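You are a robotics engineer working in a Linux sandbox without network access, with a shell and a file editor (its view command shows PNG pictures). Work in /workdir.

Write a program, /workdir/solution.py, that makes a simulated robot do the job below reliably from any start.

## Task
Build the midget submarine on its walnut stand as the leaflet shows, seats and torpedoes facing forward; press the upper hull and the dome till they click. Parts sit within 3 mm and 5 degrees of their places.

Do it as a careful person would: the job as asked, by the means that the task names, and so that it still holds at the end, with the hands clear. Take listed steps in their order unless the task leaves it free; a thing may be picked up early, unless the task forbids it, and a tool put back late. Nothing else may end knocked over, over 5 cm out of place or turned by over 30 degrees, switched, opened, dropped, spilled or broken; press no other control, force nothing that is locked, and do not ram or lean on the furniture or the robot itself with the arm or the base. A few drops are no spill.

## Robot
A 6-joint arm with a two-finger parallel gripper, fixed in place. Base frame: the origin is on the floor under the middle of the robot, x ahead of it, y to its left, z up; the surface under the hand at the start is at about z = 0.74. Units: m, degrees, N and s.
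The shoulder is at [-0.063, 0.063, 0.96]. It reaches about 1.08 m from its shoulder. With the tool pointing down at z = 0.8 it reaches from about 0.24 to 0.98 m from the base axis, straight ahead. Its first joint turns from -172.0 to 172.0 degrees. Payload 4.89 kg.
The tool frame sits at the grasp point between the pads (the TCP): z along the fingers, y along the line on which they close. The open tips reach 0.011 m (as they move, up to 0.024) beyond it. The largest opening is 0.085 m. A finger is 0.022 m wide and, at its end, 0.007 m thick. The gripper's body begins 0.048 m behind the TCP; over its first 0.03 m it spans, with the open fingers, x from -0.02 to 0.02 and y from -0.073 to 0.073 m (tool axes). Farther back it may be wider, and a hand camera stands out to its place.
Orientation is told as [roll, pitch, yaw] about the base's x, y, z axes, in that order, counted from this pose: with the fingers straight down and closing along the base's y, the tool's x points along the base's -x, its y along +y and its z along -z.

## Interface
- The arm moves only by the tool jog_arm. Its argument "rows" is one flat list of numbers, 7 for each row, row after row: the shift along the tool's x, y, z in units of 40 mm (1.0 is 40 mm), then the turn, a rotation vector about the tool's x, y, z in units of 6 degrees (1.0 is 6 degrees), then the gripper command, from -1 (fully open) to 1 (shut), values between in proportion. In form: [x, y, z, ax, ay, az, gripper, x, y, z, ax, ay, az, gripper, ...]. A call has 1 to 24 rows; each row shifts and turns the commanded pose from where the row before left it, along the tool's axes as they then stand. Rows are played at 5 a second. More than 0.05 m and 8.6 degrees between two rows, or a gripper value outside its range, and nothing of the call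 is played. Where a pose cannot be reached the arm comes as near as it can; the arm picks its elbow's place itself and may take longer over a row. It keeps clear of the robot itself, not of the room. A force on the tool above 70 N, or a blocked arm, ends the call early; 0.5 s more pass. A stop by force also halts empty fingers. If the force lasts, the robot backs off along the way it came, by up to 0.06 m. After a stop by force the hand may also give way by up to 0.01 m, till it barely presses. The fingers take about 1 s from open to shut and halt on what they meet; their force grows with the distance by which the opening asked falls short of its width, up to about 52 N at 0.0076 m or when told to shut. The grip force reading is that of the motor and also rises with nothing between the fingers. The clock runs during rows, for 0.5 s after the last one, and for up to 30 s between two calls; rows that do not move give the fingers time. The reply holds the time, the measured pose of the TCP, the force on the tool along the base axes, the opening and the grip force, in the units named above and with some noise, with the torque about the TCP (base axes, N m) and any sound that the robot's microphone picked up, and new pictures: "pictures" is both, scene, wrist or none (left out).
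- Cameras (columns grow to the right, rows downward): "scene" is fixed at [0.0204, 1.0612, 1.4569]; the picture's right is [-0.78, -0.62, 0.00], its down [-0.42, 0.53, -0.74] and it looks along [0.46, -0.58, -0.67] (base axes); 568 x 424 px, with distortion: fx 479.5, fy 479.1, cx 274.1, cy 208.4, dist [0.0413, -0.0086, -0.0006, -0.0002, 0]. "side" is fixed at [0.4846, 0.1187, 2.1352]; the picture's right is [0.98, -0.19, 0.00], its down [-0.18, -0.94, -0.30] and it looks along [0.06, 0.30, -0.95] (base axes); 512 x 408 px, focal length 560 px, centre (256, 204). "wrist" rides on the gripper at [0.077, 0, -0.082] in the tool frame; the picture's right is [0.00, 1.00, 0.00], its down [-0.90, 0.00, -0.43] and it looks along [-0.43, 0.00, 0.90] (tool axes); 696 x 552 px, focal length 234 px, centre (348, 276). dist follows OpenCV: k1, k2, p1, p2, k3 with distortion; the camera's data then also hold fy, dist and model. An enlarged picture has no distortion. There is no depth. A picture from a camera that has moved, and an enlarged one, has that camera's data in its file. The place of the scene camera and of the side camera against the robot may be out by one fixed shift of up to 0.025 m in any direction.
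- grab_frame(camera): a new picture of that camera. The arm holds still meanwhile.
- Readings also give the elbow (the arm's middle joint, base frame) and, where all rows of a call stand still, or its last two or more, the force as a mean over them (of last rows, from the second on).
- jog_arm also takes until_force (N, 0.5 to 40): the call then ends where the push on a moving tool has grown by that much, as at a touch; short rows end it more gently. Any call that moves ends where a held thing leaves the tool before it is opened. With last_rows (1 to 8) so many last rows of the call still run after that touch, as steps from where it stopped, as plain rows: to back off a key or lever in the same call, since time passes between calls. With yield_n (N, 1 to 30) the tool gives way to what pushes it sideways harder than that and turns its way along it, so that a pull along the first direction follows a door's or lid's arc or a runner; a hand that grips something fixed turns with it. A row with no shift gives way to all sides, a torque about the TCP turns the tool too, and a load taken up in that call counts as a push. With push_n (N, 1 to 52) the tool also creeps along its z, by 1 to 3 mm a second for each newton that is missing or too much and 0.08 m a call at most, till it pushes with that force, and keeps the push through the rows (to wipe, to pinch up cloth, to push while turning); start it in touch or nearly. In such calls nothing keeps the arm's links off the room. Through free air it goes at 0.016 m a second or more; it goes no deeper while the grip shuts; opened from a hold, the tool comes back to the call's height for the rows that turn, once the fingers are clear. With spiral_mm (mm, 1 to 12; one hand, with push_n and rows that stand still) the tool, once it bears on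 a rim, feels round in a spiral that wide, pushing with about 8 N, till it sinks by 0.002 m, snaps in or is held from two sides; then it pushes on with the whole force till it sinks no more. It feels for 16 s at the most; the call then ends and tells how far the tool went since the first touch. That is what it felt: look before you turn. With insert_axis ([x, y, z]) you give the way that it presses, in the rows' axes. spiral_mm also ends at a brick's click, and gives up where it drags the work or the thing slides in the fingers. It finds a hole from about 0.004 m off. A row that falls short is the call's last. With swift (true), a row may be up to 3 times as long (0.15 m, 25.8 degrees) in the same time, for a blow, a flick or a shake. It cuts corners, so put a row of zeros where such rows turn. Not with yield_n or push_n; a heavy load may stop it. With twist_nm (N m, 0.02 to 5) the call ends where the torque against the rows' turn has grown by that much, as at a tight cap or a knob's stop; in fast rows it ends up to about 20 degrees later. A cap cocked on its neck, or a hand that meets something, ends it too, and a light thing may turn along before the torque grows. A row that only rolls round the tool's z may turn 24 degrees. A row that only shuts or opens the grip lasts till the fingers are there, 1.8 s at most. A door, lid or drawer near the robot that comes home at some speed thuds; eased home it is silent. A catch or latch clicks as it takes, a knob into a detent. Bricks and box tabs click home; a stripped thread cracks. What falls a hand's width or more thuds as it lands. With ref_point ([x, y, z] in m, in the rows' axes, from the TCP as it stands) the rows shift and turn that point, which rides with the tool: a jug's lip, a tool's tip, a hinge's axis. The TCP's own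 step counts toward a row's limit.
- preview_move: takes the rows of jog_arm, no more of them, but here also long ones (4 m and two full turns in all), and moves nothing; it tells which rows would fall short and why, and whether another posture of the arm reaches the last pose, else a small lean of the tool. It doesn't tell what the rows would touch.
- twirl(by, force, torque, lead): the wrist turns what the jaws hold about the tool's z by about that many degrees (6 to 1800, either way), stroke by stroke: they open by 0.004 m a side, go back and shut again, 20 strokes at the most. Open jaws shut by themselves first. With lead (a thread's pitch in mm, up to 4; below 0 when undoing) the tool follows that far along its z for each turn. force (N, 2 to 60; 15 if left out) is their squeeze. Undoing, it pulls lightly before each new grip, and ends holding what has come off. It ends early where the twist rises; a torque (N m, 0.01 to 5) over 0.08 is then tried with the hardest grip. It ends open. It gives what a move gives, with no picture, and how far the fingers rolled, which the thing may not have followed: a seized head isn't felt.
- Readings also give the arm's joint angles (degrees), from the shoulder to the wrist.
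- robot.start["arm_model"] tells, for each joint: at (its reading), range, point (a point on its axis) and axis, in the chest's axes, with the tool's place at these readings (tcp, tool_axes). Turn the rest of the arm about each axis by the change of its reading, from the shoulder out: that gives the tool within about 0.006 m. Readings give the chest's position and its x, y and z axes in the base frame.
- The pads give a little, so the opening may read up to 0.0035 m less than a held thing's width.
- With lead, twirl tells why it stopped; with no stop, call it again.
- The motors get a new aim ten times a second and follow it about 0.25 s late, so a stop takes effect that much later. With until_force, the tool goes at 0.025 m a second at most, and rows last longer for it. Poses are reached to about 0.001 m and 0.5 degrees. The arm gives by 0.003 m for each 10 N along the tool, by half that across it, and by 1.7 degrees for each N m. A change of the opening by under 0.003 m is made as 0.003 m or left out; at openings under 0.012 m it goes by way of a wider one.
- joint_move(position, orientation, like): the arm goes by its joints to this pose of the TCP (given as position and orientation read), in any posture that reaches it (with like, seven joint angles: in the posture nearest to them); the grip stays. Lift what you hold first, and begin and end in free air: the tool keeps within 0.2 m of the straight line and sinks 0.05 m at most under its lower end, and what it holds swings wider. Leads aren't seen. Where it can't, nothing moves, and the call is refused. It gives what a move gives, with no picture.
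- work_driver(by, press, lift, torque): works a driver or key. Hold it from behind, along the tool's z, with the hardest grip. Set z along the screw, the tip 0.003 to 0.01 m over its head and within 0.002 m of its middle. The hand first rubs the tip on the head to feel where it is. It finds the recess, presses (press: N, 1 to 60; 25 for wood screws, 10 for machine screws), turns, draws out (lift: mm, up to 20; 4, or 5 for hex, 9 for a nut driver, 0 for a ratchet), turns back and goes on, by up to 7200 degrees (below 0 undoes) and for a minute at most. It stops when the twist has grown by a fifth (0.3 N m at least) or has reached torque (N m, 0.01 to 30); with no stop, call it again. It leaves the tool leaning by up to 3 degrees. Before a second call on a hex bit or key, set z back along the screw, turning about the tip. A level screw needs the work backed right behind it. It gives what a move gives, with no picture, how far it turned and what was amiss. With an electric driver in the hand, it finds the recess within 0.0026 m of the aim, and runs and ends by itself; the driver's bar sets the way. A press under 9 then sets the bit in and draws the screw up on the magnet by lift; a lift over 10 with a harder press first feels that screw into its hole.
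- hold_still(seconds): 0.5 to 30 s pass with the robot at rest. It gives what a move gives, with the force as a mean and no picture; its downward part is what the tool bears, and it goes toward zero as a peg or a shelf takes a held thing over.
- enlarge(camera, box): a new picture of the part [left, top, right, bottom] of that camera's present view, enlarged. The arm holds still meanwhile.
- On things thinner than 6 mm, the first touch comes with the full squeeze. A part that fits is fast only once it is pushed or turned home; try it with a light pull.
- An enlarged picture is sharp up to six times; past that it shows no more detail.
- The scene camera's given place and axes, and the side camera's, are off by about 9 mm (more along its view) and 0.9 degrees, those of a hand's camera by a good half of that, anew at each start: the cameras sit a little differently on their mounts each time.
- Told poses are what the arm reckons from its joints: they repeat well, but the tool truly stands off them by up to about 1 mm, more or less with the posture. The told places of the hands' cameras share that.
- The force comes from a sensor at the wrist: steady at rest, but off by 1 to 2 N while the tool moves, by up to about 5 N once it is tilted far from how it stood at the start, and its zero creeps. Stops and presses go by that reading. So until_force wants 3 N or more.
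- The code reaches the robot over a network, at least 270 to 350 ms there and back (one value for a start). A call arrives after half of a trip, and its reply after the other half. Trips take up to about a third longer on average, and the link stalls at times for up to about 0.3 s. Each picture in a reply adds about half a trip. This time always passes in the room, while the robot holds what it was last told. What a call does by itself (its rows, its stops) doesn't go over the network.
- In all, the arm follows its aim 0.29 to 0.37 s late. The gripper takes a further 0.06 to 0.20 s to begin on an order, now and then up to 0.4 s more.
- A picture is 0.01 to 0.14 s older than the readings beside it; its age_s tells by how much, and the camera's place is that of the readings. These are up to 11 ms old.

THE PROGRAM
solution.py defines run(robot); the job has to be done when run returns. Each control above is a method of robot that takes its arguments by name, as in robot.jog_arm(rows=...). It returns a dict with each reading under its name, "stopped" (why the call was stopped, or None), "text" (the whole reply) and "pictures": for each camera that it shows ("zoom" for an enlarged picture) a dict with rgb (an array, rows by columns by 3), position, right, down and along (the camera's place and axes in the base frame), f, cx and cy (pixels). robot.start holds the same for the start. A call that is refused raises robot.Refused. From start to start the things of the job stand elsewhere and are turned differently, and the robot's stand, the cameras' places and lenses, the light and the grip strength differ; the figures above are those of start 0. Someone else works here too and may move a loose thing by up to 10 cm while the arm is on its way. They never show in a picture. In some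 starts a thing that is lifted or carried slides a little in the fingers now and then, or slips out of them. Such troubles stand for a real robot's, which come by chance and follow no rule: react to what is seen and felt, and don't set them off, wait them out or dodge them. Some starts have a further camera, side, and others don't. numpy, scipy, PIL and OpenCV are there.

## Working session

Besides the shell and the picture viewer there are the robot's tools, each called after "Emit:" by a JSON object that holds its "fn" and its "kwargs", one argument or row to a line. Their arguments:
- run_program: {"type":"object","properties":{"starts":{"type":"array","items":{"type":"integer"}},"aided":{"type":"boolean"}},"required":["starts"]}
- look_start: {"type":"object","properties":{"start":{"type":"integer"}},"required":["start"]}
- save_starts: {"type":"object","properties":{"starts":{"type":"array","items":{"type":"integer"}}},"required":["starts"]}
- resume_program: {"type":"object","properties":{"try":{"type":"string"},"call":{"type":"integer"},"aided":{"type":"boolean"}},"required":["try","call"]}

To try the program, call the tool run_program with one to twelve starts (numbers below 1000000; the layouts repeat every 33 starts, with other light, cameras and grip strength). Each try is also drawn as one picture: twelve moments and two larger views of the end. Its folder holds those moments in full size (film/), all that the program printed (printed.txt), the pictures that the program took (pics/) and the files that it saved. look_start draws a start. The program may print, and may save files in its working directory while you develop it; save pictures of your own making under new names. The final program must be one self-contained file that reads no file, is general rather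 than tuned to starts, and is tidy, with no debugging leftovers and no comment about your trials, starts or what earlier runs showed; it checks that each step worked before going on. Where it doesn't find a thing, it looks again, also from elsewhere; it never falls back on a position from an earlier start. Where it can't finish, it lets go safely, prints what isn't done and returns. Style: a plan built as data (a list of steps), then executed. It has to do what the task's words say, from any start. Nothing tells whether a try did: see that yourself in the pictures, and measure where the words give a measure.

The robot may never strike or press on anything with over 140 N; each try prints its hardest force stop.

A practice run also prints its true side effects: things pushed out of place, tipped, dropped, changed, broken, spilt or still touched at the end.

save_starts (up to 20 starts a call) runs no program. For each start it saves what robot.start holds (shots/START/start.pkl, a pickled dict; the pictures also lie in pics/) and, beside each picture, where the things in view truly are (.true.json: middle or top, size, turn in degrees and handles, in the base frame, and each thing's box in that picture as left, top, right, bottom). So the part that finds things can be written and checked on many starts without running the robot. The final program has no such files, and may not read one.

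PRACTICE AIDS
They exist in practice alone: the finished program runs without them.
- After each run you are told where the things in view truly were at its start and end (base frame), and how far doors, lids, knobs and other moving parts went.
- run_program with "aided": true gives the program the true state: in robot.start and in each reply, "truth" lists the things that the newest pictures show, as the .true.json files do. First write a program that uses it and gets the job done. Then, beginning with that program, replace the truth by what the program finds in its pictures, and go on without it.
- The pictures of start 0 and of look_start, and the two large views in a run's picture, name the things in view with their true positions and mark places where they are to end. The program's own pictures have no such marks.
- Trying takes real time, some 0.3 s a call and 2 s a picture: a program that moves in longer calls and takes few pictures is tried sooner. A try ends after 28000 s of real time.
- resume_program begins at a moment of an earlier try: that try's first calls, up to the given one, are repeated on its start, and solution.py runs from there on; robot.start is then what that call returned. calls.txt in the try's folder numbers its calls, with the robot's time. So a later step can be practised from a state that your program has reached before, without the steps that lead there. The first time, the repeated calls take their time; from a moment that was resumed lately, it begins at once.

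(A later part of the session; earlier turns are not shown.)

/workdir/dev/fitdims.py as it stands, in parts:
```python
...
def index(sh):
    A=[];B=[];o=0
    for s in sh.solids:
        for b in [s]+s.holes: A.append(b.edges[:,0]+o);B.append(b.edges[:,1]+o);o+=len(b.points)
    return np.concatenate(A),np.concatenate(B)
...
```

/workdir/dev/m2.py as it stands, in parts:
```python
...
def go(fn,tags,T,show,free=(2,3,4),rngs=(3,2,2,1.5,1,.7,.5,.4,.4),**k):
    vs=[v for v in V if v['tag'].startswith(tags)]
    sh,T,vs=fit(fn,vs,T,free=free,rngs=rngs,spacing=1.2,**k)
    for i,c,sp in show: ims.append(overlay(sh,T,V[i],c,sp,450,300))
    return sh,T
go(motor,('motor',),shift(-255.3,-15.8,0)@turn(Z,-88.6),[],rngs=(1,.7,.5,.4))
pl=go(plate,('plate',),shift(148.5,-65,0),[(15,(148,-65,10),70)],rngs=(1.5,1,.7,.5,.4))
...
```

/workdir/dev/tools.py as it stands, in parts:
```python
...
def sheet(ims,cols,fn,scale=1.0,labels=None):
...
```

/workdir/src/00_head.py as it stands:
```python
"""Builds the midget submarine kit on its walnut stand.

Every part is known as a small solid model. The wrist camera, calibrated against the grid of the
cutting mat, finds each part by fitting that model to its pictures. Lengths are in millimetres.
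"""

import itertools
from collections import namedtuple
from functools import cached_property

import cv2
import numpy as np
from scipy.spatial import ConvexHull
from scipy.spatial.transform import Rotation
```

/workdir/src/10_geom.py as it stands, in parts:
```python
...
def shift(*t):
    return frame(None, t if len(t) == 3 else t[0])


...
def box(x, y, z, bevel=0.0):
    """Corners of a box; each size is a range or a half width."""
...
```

View /tmp/a.png

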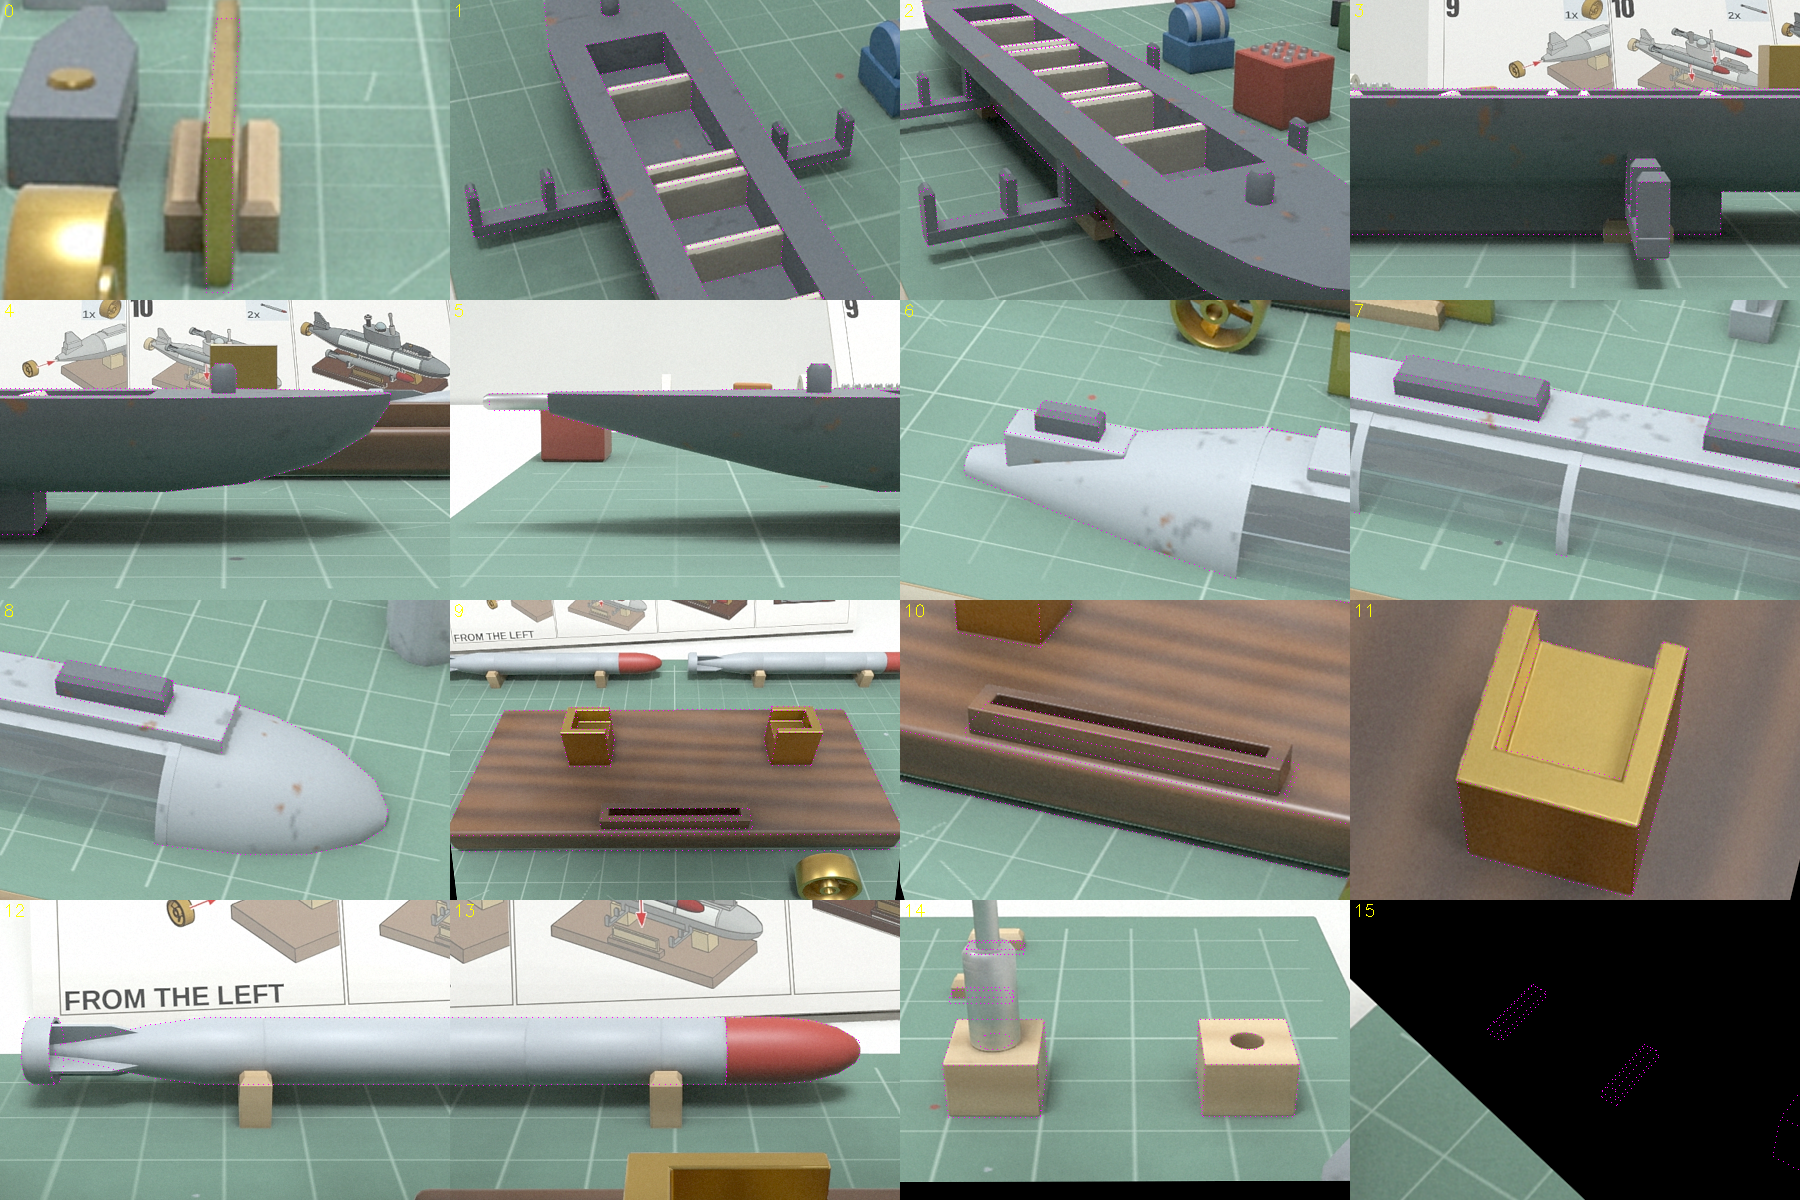

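```bash
cd /workdir/dev
python3 - <<'E'
import re
s=open('m2.py').read()
s=s[:s.index("go(motor")]+'''
import functools
def stand(x0=-125.3,x1=124.7,y0=-22,y1=86,h=16,a0=-66.2,a1=-40.5,b0=59.8,b1=85.6,pw=11.9,ph=45.8,pf=38,iw=7.9,ai=-60.6,bi=80.1,cy=40.24,sx=40,sy=-11.8,sw=6,sh=22,hx=35.8,hw=2.4,sc=-.3,bv=2):
    return [(box((x0,x1),(y0,y1),(0,h),bv),'walnut'),(box((a0,a1),(cy-pw,cy+pw),(h,ph)),'brass',[box((ai,a1+.02),(cy-iw,cy+iw),(pf,ph+.02))]),(box((b0,b1),(cy-pw,cy+pw),(h,ph)),'brass',[box((b0-.02,bi),(cy-iw,cy+iw),(pf,ph+.02))]),
      (box((sc-sx,sc+sx),(sy-sw,sy+sw),(h,sh)),'walnut',[box((sc-hx,sc+hx),(sy-hw,sy+hw),(h,sh+.02))])]
def plate(a=35.3,t=1.8,h=22):
    return [(box(a,t,(0,h)),'brass')]
go(stand,('stand','pa','pb','slot'),shift(0,0,0),[(90,(20,-12,20),80),(57,(0,-15,20),110),(111,(0,-12,20),100),(41,(-54,40,35),60),(6,(-54,40,35),60),(120,(-54,40,35),60)],free=(),rngs=(1.5,1.5,1,.7,.5,.4,.4))
go(plate,('plate','casing'),shift(149.7,-64.8,0),[(15,(148,-65,10),70),(65,(148,-65,10),90),(106,(148,-65,10),90)],rngs=(1.5,1.5,1,.7,.5,.4))
sheet(ims,3,'/tmp/a.png')
'''
open('m3.py','w').write(s)
E
python3 m3.py; python3 - <<'E'
import pickle,numpy as np
for i in range(0,33,3):
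    s=pickle.load(open(f'/workdir/shots/{i}/start.pkl','rb')); m=s['arm_model']; P=np.array(m['point']); A=np.array(m['axis'])
    n=A[1]; pl=lambda v:np.linalg.norm(v-n*(v@n))
    print(i,s['joint angles'],s['chest position'],P[0],np.round([pl(P[3]-P[1]),pl(P[4]-P[3]),pl(P[6]-P[5])],4),round((np.array(m['tcp'])-P[0])@n,4),round(P[5][2]-m['tcp'][2],4), m['range'][6])
E
```

```text
stand t [ 0. -0.  0.] rpy [ 0. -0.  0.] med 0.051 
    x0=-124.55, x1=124.04, y0=-21.32, y1=84.61, h=17.15, a0=-66.20, a1=-40.58, b0=59.84, b1=85.57, pw=11.87, ph=45.82, pf=37.28, iw=8.41, ai=-60.68, bi=80.04, cy=40.21, sx=39.76, sy=-12.22, sw=5.98, sh=22.60, hx=36.36, hw=2.55, sc=-0.32, bv=0.52
plate t [149.7  -64.79   0.  ] rpy [-0.   -0.   -0.05] med 0.045 
    a=35.06, t=1.83, h=21.67
0 [62.7, 15.9, 0.0, 82.6, 98.5, 90.0, 62.7] [0.0, 0.0001, 0.9599] [0.06 0.   0.  ] [0.425  0.3919 0.1414] 0.1341 0.2421 [-175.0, 175.0]
3 [80.5, 3.0, 0.0, 99.2, 102.1, 90.0, 80.4] [0.0, -0.0, 0.96] [0.06 0.   0.  ] [0.425  0.392  0.1414] 0.1339 0.242 [-175.0, 175.0]
6 [7.7, -9.4, 0.0, 109.6, 100.2, 90.0, 7.7] [-0.0001, 0.0, 0.9602] [0.06 0.   0.  ] [0.425  0.392  0.1414] 0.134 0.242 [-175.0, 175.0]
9 [72.4, 1.1, 0.0, 110.0, 111.0, 90.0, 72.5] [0.0001, -0.0, 0.9598] [0.06 0.   0.  ] [0.425  0.392  0.1414] 0.134 0.242 [-175.0, 175.0]
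12 [56.1, 9.0, 0.0, 97.8, 106.9, 90.1, 56.0] [-0.0001, 0.0001, 0.9601] [0.06 0.   0.  ] [0.425  0.392  0.1414] 0.1338 0.2419 [-175.0, 175.0]
15 [-4.5, 9.6, 0.0, 87.6, 97.2, 89.9, -4.5] [0.0, 0.0001, 0.96] [0.06 0.   0.  ] [0.425  0.3921 0.1414] 0.1342 0.242 [-175.0, 175.0]
18 [64.0, 8.6, 0.0, 87.9, 96.5, 90.0, 64.1] [0.0, 0.0, 0.9601] [0.06 0.   0.  ] [0.425  0.392  0.1414] 0.1341 0.2421 [-175.0, 175.0]
21 [11.9, -0.4, 0.0, 110.1, 109.7, 90.0, 11.9] [0.0001, -0.0, 0.9601] [0.06 0.   0.  ] [0.425  0.392  0.1415] 0.134 0.242 [-175.0, 175.0]
24 [61.9, -2.2, 0.0, 101.6, 99.4, 90.0, 61.9] [-0.0002, -0.0001, 0.9598] [0.06 0.   0.  ] [0.425  0.392  0.1414] 0.134 0.242 [-175.0, 175.0]
27 [36.7, 1.6, 0.0, 109.4, 111.0, 90.1, 36.7] [0.0002, -0.0001, 0.9601] [0.06 0.   0.  ] [0.425  0.392  0.1414] 0.1338 0.2421 [-175.0, 175.0]
30 [20.3, 11.7, 0.0, 94.2, 106.0, 90.0, 20.2] [-0.0, 0.0001, 0.96] [0.06 0.   0.  ] [0.425  0.392  0.1415] 0.1341 0.2419 [-175.0, 175.0]
```

View /tmp/a.png

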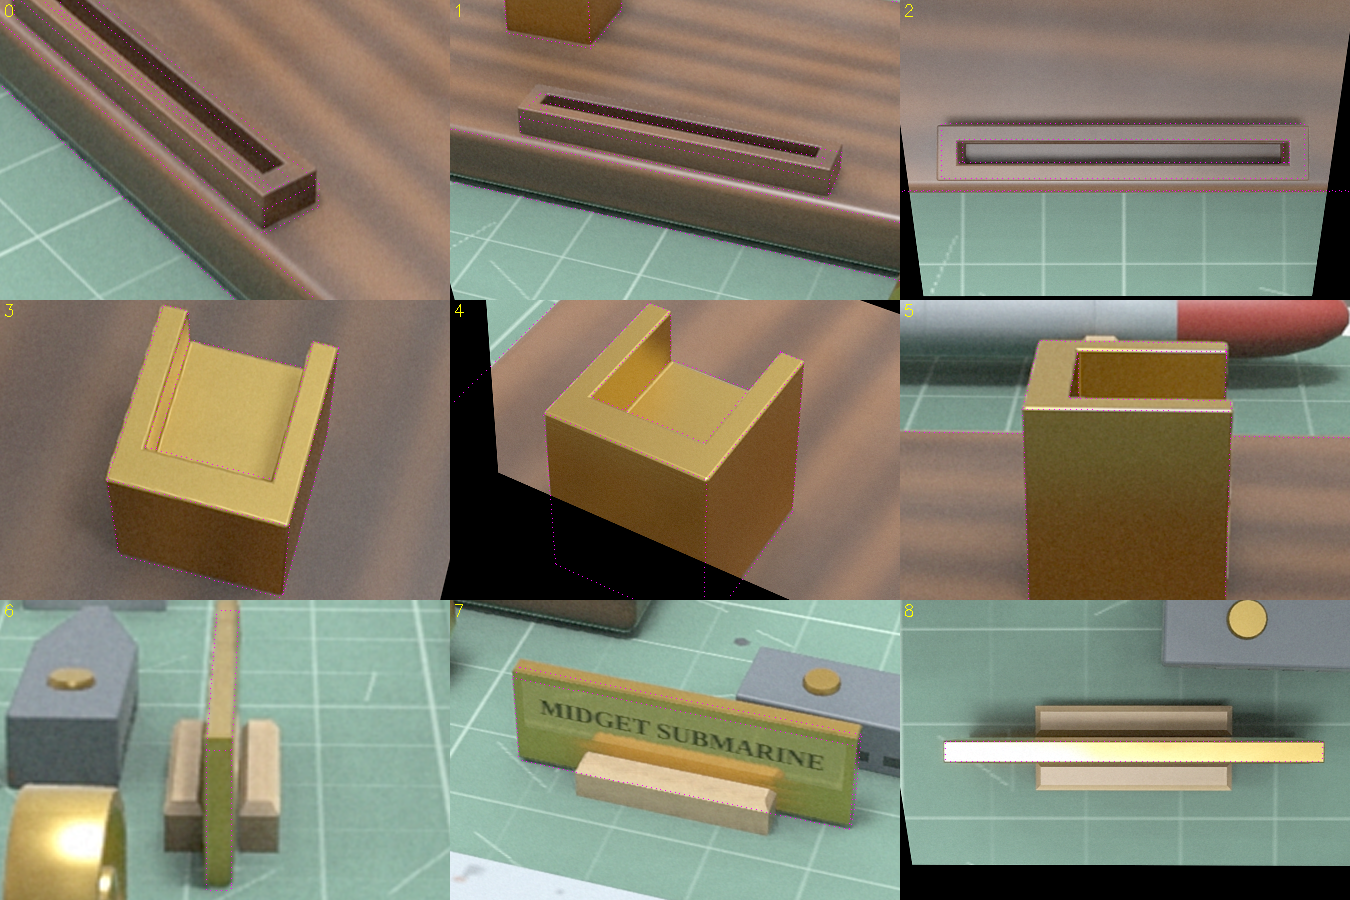

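```bash
cd /workdir; ls; ls src dev runs; wc -l src/* dev/*.py
```

```text
dev
pics
runs
shots
solution.py
src
start0
dev:
__pycache__
cal.py
fitdims.py
lib.py
m1.py
m2.py
m3.py
meas.py
tools.py
views9.pkl

runs:
003_start0
004_start0
005_start9
006_start9
007_start9

src:
00_head.py
10_geom.py
   14 src/00_head.py
  260 src/10_geom.py
   67 dev/cal.py
   57 dev/fitdims.py
   54 dev/lib.py
   40 dev/m1.py
   52 dev/m2.py
   54 dev/m3.py
   25 dev/meas.py
   31 dev/tools.py
  654 total
```

```bash
cd /workdir; cat src/00_head.py src/10_geom.py
```

```text
"""Builds the midget submarine kit on its walnut stand.

Every part is known as a small solid model. The wrist camera, calibrated against the grid of the
cutting mat, finds each part by fitting that model to its pictures. Lengths are in millimetres.
"""

import itertools
from collections import namedtuple
from functools import cached_property

import cv2
import numpy as np
from scipy.spatial import ConvexHull
from scipy.spatial.transform import Rotation


# ---------------------------------------------------------------- frames

X, Y, Z = np.eye(3)


def unit(v):
    v = np.asarray(v, float)
    return v / np.maximum(np.linalg.norm(v, axis=-1, keepdims=True), 1e-12)


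def spin(vector):
    """Rotation matrix of a rotation vector in radians."""
    return cv2.Rodrigues(np.asarray(vector, float))[0]


def spin_vector(R):
    return Rotation.from_matrix(R[:3, :3]).as_rotvec()


def frame(R=None, t=(0, 0, 0)):
    T = np.eye(4)
    if R is not None:
        T[:3, :3] = R
    T[:3, 3] = t
    return T


def shift(*t):
    return frame(None, t if len(t) == 3 else t[0])


def turn(axis, degrees):
    return frame(spin(unit(axis) * np.radians(degrees)))


def inverse(T):
    return frame(T[:3, :3].T, -T[:3, :3].T @ T[:3, 3])


def carry(T, points):
    return np.asarray(points, float) @ T[:3, :3].T + T[:3, 3]


def angle(a, b):
    return np.degrees(np.arccos(np.clip(unit(a) @ unit(b), -1, 1)))


def apart(A, B):
    """Distance and angle between two frames."""
    cosine = (np.sum(A[:3, :3] * B[:3, :3]) - 1) / 2
    return np.linalg.norm(A[:3, 3] - B[:3, 3]), np.degrees(np.arccos(np.clip(cosine, -1, 1)))


def swing(a, b):
    """The shortest rotation that takes direction a to direction b."""
    axis = np.cross(unit(a), unit(b))
    if np.linalg.norm(axis) < 1e-9:
        axis = np.cross(a, X if abs(unit(a)[0]) < 0.9 else Y)
    return turn(axis, angle(a, b))


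def about(point, T):
    return shift(point) @ T @ shift(-np.asarray(point, float))


def between(A, B, share):
    R = A[:3, :3] @ spin(spin_vector(A[:3, :3].T @ B[:3, :3]) * share)
    return frame(R, A[:3, 3] + (B[:3, 3] - A[:3, 3]) * share)


# ---------------------------------------------------------------- shapes

def span(value):
    return (-value, value) if np.isscalar(value) else value


def box(x, y, z, bevel=0.0):
    """Corners of a box; each size is a range or a half width."""
    corners = np.array([(a, b, c) for a in span(x) for b in span(y) for c in span(z)], float)
    if not bevel:
        return corners
    inward = np.sign(corners.mean(0) - corners)
    ball = unit([d for d in itertools.product((0, 1), repeat=3) if any(d)])
    return np.concatenate([corners + inward * bevel * (1 - d) for d in ball])


def lathe(axis, profile, at=(0, 0, 0), sides=24, arc=(0, 360)):
    """Points of a turned body; the profile lists (place along the axis, radius)."""
    u, v = (X, Y) if axis is Z else (Y, Z)
    angles = np.radians(np.linspace(*arc, sides + 1))[:sides if arc[1] - arc[0] == 360 else None]
    ring = np.outer(np.cos(angles), u) + np.outer(np.sin(angles), v)
    return np.concatenate([np.add(at, axis * s + ring * r) for s, r in profile])


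def rod(axis, ends, radius, at=(0, 0, 0), sides=24):
    return lathe(axis, [(s, radius) for s in span(ends)], at, sides)


def prism(axis, outline, ends):
    """An outline drawn along an axis."""
    return np.array([np.insert(np.array(p, float), int(np.argmax(axis)), s)
                     for p in outline for s in span(ends)])


def mirrored(outline):
    return [(a, side * b) for a, b in outline for side in (1, -1)]


def tapered(x, y, z, lead):
    """A box whose top edges are cut back by the lead: (along x, along y, down)."""
    (x0, x1), (y0, y1), (z0, z1) = span(x), span(y), z
    return np.r_[box(x, y, (z0, z1 - lead[2])),
                 box((x0 + lead[0], x1 - lead[0]), (y0 + lead[1], y1 - lead[1]), (z1, z1))]


class Solid:
    """The convex hull of some points, less the convex holes cut into it."""

    def __init__(self, points, paint, holes=()):
        self.points, self.paint = np.asarray(points, float), PAINT_INDEX[paint]
        self.holes = [Solid(hole, paint) for hole in holes]
        hull = ConvexHull(self.points)
        _, first, face = np.unique(np.round(hull.equations, 4) + 0.0, axis=0,
                                   return_index=True, return_inverse=True)
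        self.normals, self.offsets = hull.equations[first, :3], hull.equations[first, 3]
        face = face.ravel()
        self.edges = np.array([(*np.delete(corners, k), face[i], face[j])
                               for i, corners in enumerate(hull.simplices)
                               for k, j in enumerate(hull.neighbors[i]) if face[i] < face[j]])
        self.triangles = self.points[hull.simplices]
        self.facing = hull.equations[:, :3]
        self.low, self.high = self.points.min(0), self.points.max(0)

    def interval(self, origin, rays):
        """Where rays enter and leave the hull, and through which faces."""
        slope = rays @ self.normals.T
        slope[np.abs(slope) < 1e-9] = 1e-9
        t = -(self.normals @ origin + self.offsets) / slope
        enter, leave = np.where(slope < 0, t, -np.inf), np.where(slope > 0, t, np.inf)
        i, j, rows = enter.argmax(1), leave.argmin(1), np.arange(len(rays))
        return enter[rows, i], leave[rows, j], i, j

    def cast(self, origin, rays):
        near, far, face, _ = self.interval(origin, rays)
        normal = self.normals[face]
        for hole in self.holes:
            start, end, _, face = hole.interval(origin, rays)
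            through = (start < near) & (near < end)
            near = np.where(through, end, near)
            normal[through] = -hole.normals[face[through]]
        return np.where((near < far) & (near > 0), near, np.inf), normal

    def clearance(self, points):
        """How far points lie outside the solid, at least; below zero inside."""
        gap = (points @ self.normals.T + self.offsets).max(1)
        for hole in self.holes:
            gap = np.maximum(gap, -hole.clearance(points))
        return gap


class Shape:
    """A rigid thing made of solids."""

    def __init__(self, solids):
        self.solids = list(solids)
        self.lows = np.array([s.low for s in self.solids])
        self.highs = np.array([s.high for s in self.solids])
        self.low, self.high = self.lows.min(0), self.highs.max(0)
        self.middle = (self.low + self.high) / 2
        points = np.concatenate([s.points for s in self.solids])
        self.corners = points[ConvexHull(points).vertices]
        self.radius = np.linalg.norm(self.corners - self.middle, axis=1).max()

    def cast(self, origin, rays):
        """Depth, paint (-1 for a miss) and normal where unit rays meet the shape."""
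        depth, paint = np.full(len(rays), np.inf), np.full(len(rays), -1)
        normal = np.zeros((len(rays), 3))
        centres = (self.lows + self.highs) / 2 - origin
        reach = np.sum((self.highs - self.lows) ** 2, 1) / 4
        close = (centres @ rays.T) ** 2 >= (np.sum(centres ** 2, 1) - reach)[:, None]
        for solid, chosen in zip(self.solids, close):
            rows = np.flatnonzero(chosen)
            if len(rows):
                t, n = solid.cast(origin, rays[rows])
                nearer = t < depth[rows]
                rows = rows[nearer]
                depth[rows], paint[rows], normal[rows] = t[nearer], solid.paint, n[nearer]
        return depth, paint, normal

    def clearance(self, points, limit=10.0):
        """How far each point lies outside the shape, up to the limit."""
        gap = np.full(len(points), float(limit))
        near = np.flatnonzero(((points > self.low - limit) & (points < self.high + limit)).all(1))
        if len(near):
            points = points[near]
            low, high = points.min(0) - limit, points.max(0) + limit
            for k in np.flatnonzero(((self.highs > low) & (self.lows < high)).all(1)):
                solid = self.solids[k]
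                beyond = np.linalg.norm(np.maximum(np.maximum(solid.low - points, points - solid.high), 0), axis=1)
                rows = np.flatnonzero(beyond < limit)
                if len(rows):
                    least = solid.clearance(points[rows])
                    least = np.where(beyond[rows] > 0, np.maximum(least, beyond[rows]), least)
                    gap[near[rows]] = np.minimum(gap[near[rows]], least)
        return gap

    @cached_property
    def lines(self):
        """Every edge: its two ends, the normals of its faces and whether it belongs to a hole."""
        rows = []
        for solid in self.solids:
            for body in [solid] + solid.holes:
                a, b, left, right = body.edges.T
                rows.append((body.points[a], body.points[b], body.normals[left], body.normals[right],
                             np.full(len(a), body is not solid)))
        return [np.concatenate(column) for column in zip(*rows)]

    def outline(self, eye, spacing):
        """Points on the edges seen from an eye, with their direction and the paint on either side."""
        a, b, left, right, hollow = self.lines
        front = np.sum(left * (eye - a), 1) > 0, np.sum(right * (eye - a), 1) > 0
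        sharp = np.sum(left * right, 1) < 0.8
        line = np.flatnonzero((front[0] != front[1]) | (sharp & (front[0] | hollow)))
        seen_length = np.linalg.norm(np.cross(b[line] - a[line], unit(a[line] - eye)), axis=1)
        ends = np.cumsum(seen_length)
        marks = np.arange(spacing / 2, ends[-1], spacing)
        k = np.searchsorted(ends, marks)
        line, share = line[k], 1 - (ends[k] - marks) / seen_length[k]
        points = a[line] + (b[line] - a[line]) * share[:, None]
        along = unit(b[line] - a[line])
        across = unit(np.cross(along, points - eye))
        depth, paint, normal = (v.reshape(2, len(points), *v.shape[1:]) for v in self.cast(
            eye, unit(np.r_[points - 0.12 * across, points + 0.12 * across] - eye)))
        depth = np.minimum(depth, 1e6) - np.linalg.norm(points - eye, axis=1)
        shown = (depth.max(0) > -0.5) & (depth.min(0) > -3) & (depth.min(0) < 3)
        step = np.abs(depth[0] - depth[1]) > 2.5
        crease = np.sum(normal[0] * normal[1], 1) < 0.8
        keep = shown & ((paint[0] != paint[1]) | crease | step) & (paint != PAINT_INDEX["glass"]).all(0)
        return Outline(points[keep], along[keep], across[keep], paint[:, keep].T, line[keep], share[keep])

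    def skin(self, spacing):
        """Points spread over the surface and along its sharp edges."""
        a, b, left, right, _ = self.lines
        points = [np.concatenate([s.points for s in self.solids])]
        for k in np.flatnonzero((np.sum(left * right, 1) < 0.8) & (np.linalg.norm(b - a, axis=1) > spacing)):
            points.append(np.linspace(a[k], b[k], int(np.linalg.norm(b[k] - a[k]) / spacing) + 2))
        for corners in np.concatenate([s.triangles for s in self.solids]):
            n = int(np.linalg.norm(corners - np.roll(corners, 1, 0), axis=1).max() / spacing) + 1
            i, j = np.triu_indices(n + 1)
            points.append(np.c_[i, j - i, n - j] / n @ corners)
        points = np.concatenate(points)
        points = points[np.abs(self.clearance(points, 1.0)) < 0.05]
        outermost = np.argsort(-np.linalg.norm(points - self.middle, axis=1), kind="stable")
        _, first = np.unique(np.floor(points[outermost] / spacing), axis=0, return_index=True)
        return points[outermost[first]]


Outline = namedtuple("Outline", "points along across paints line share")
```

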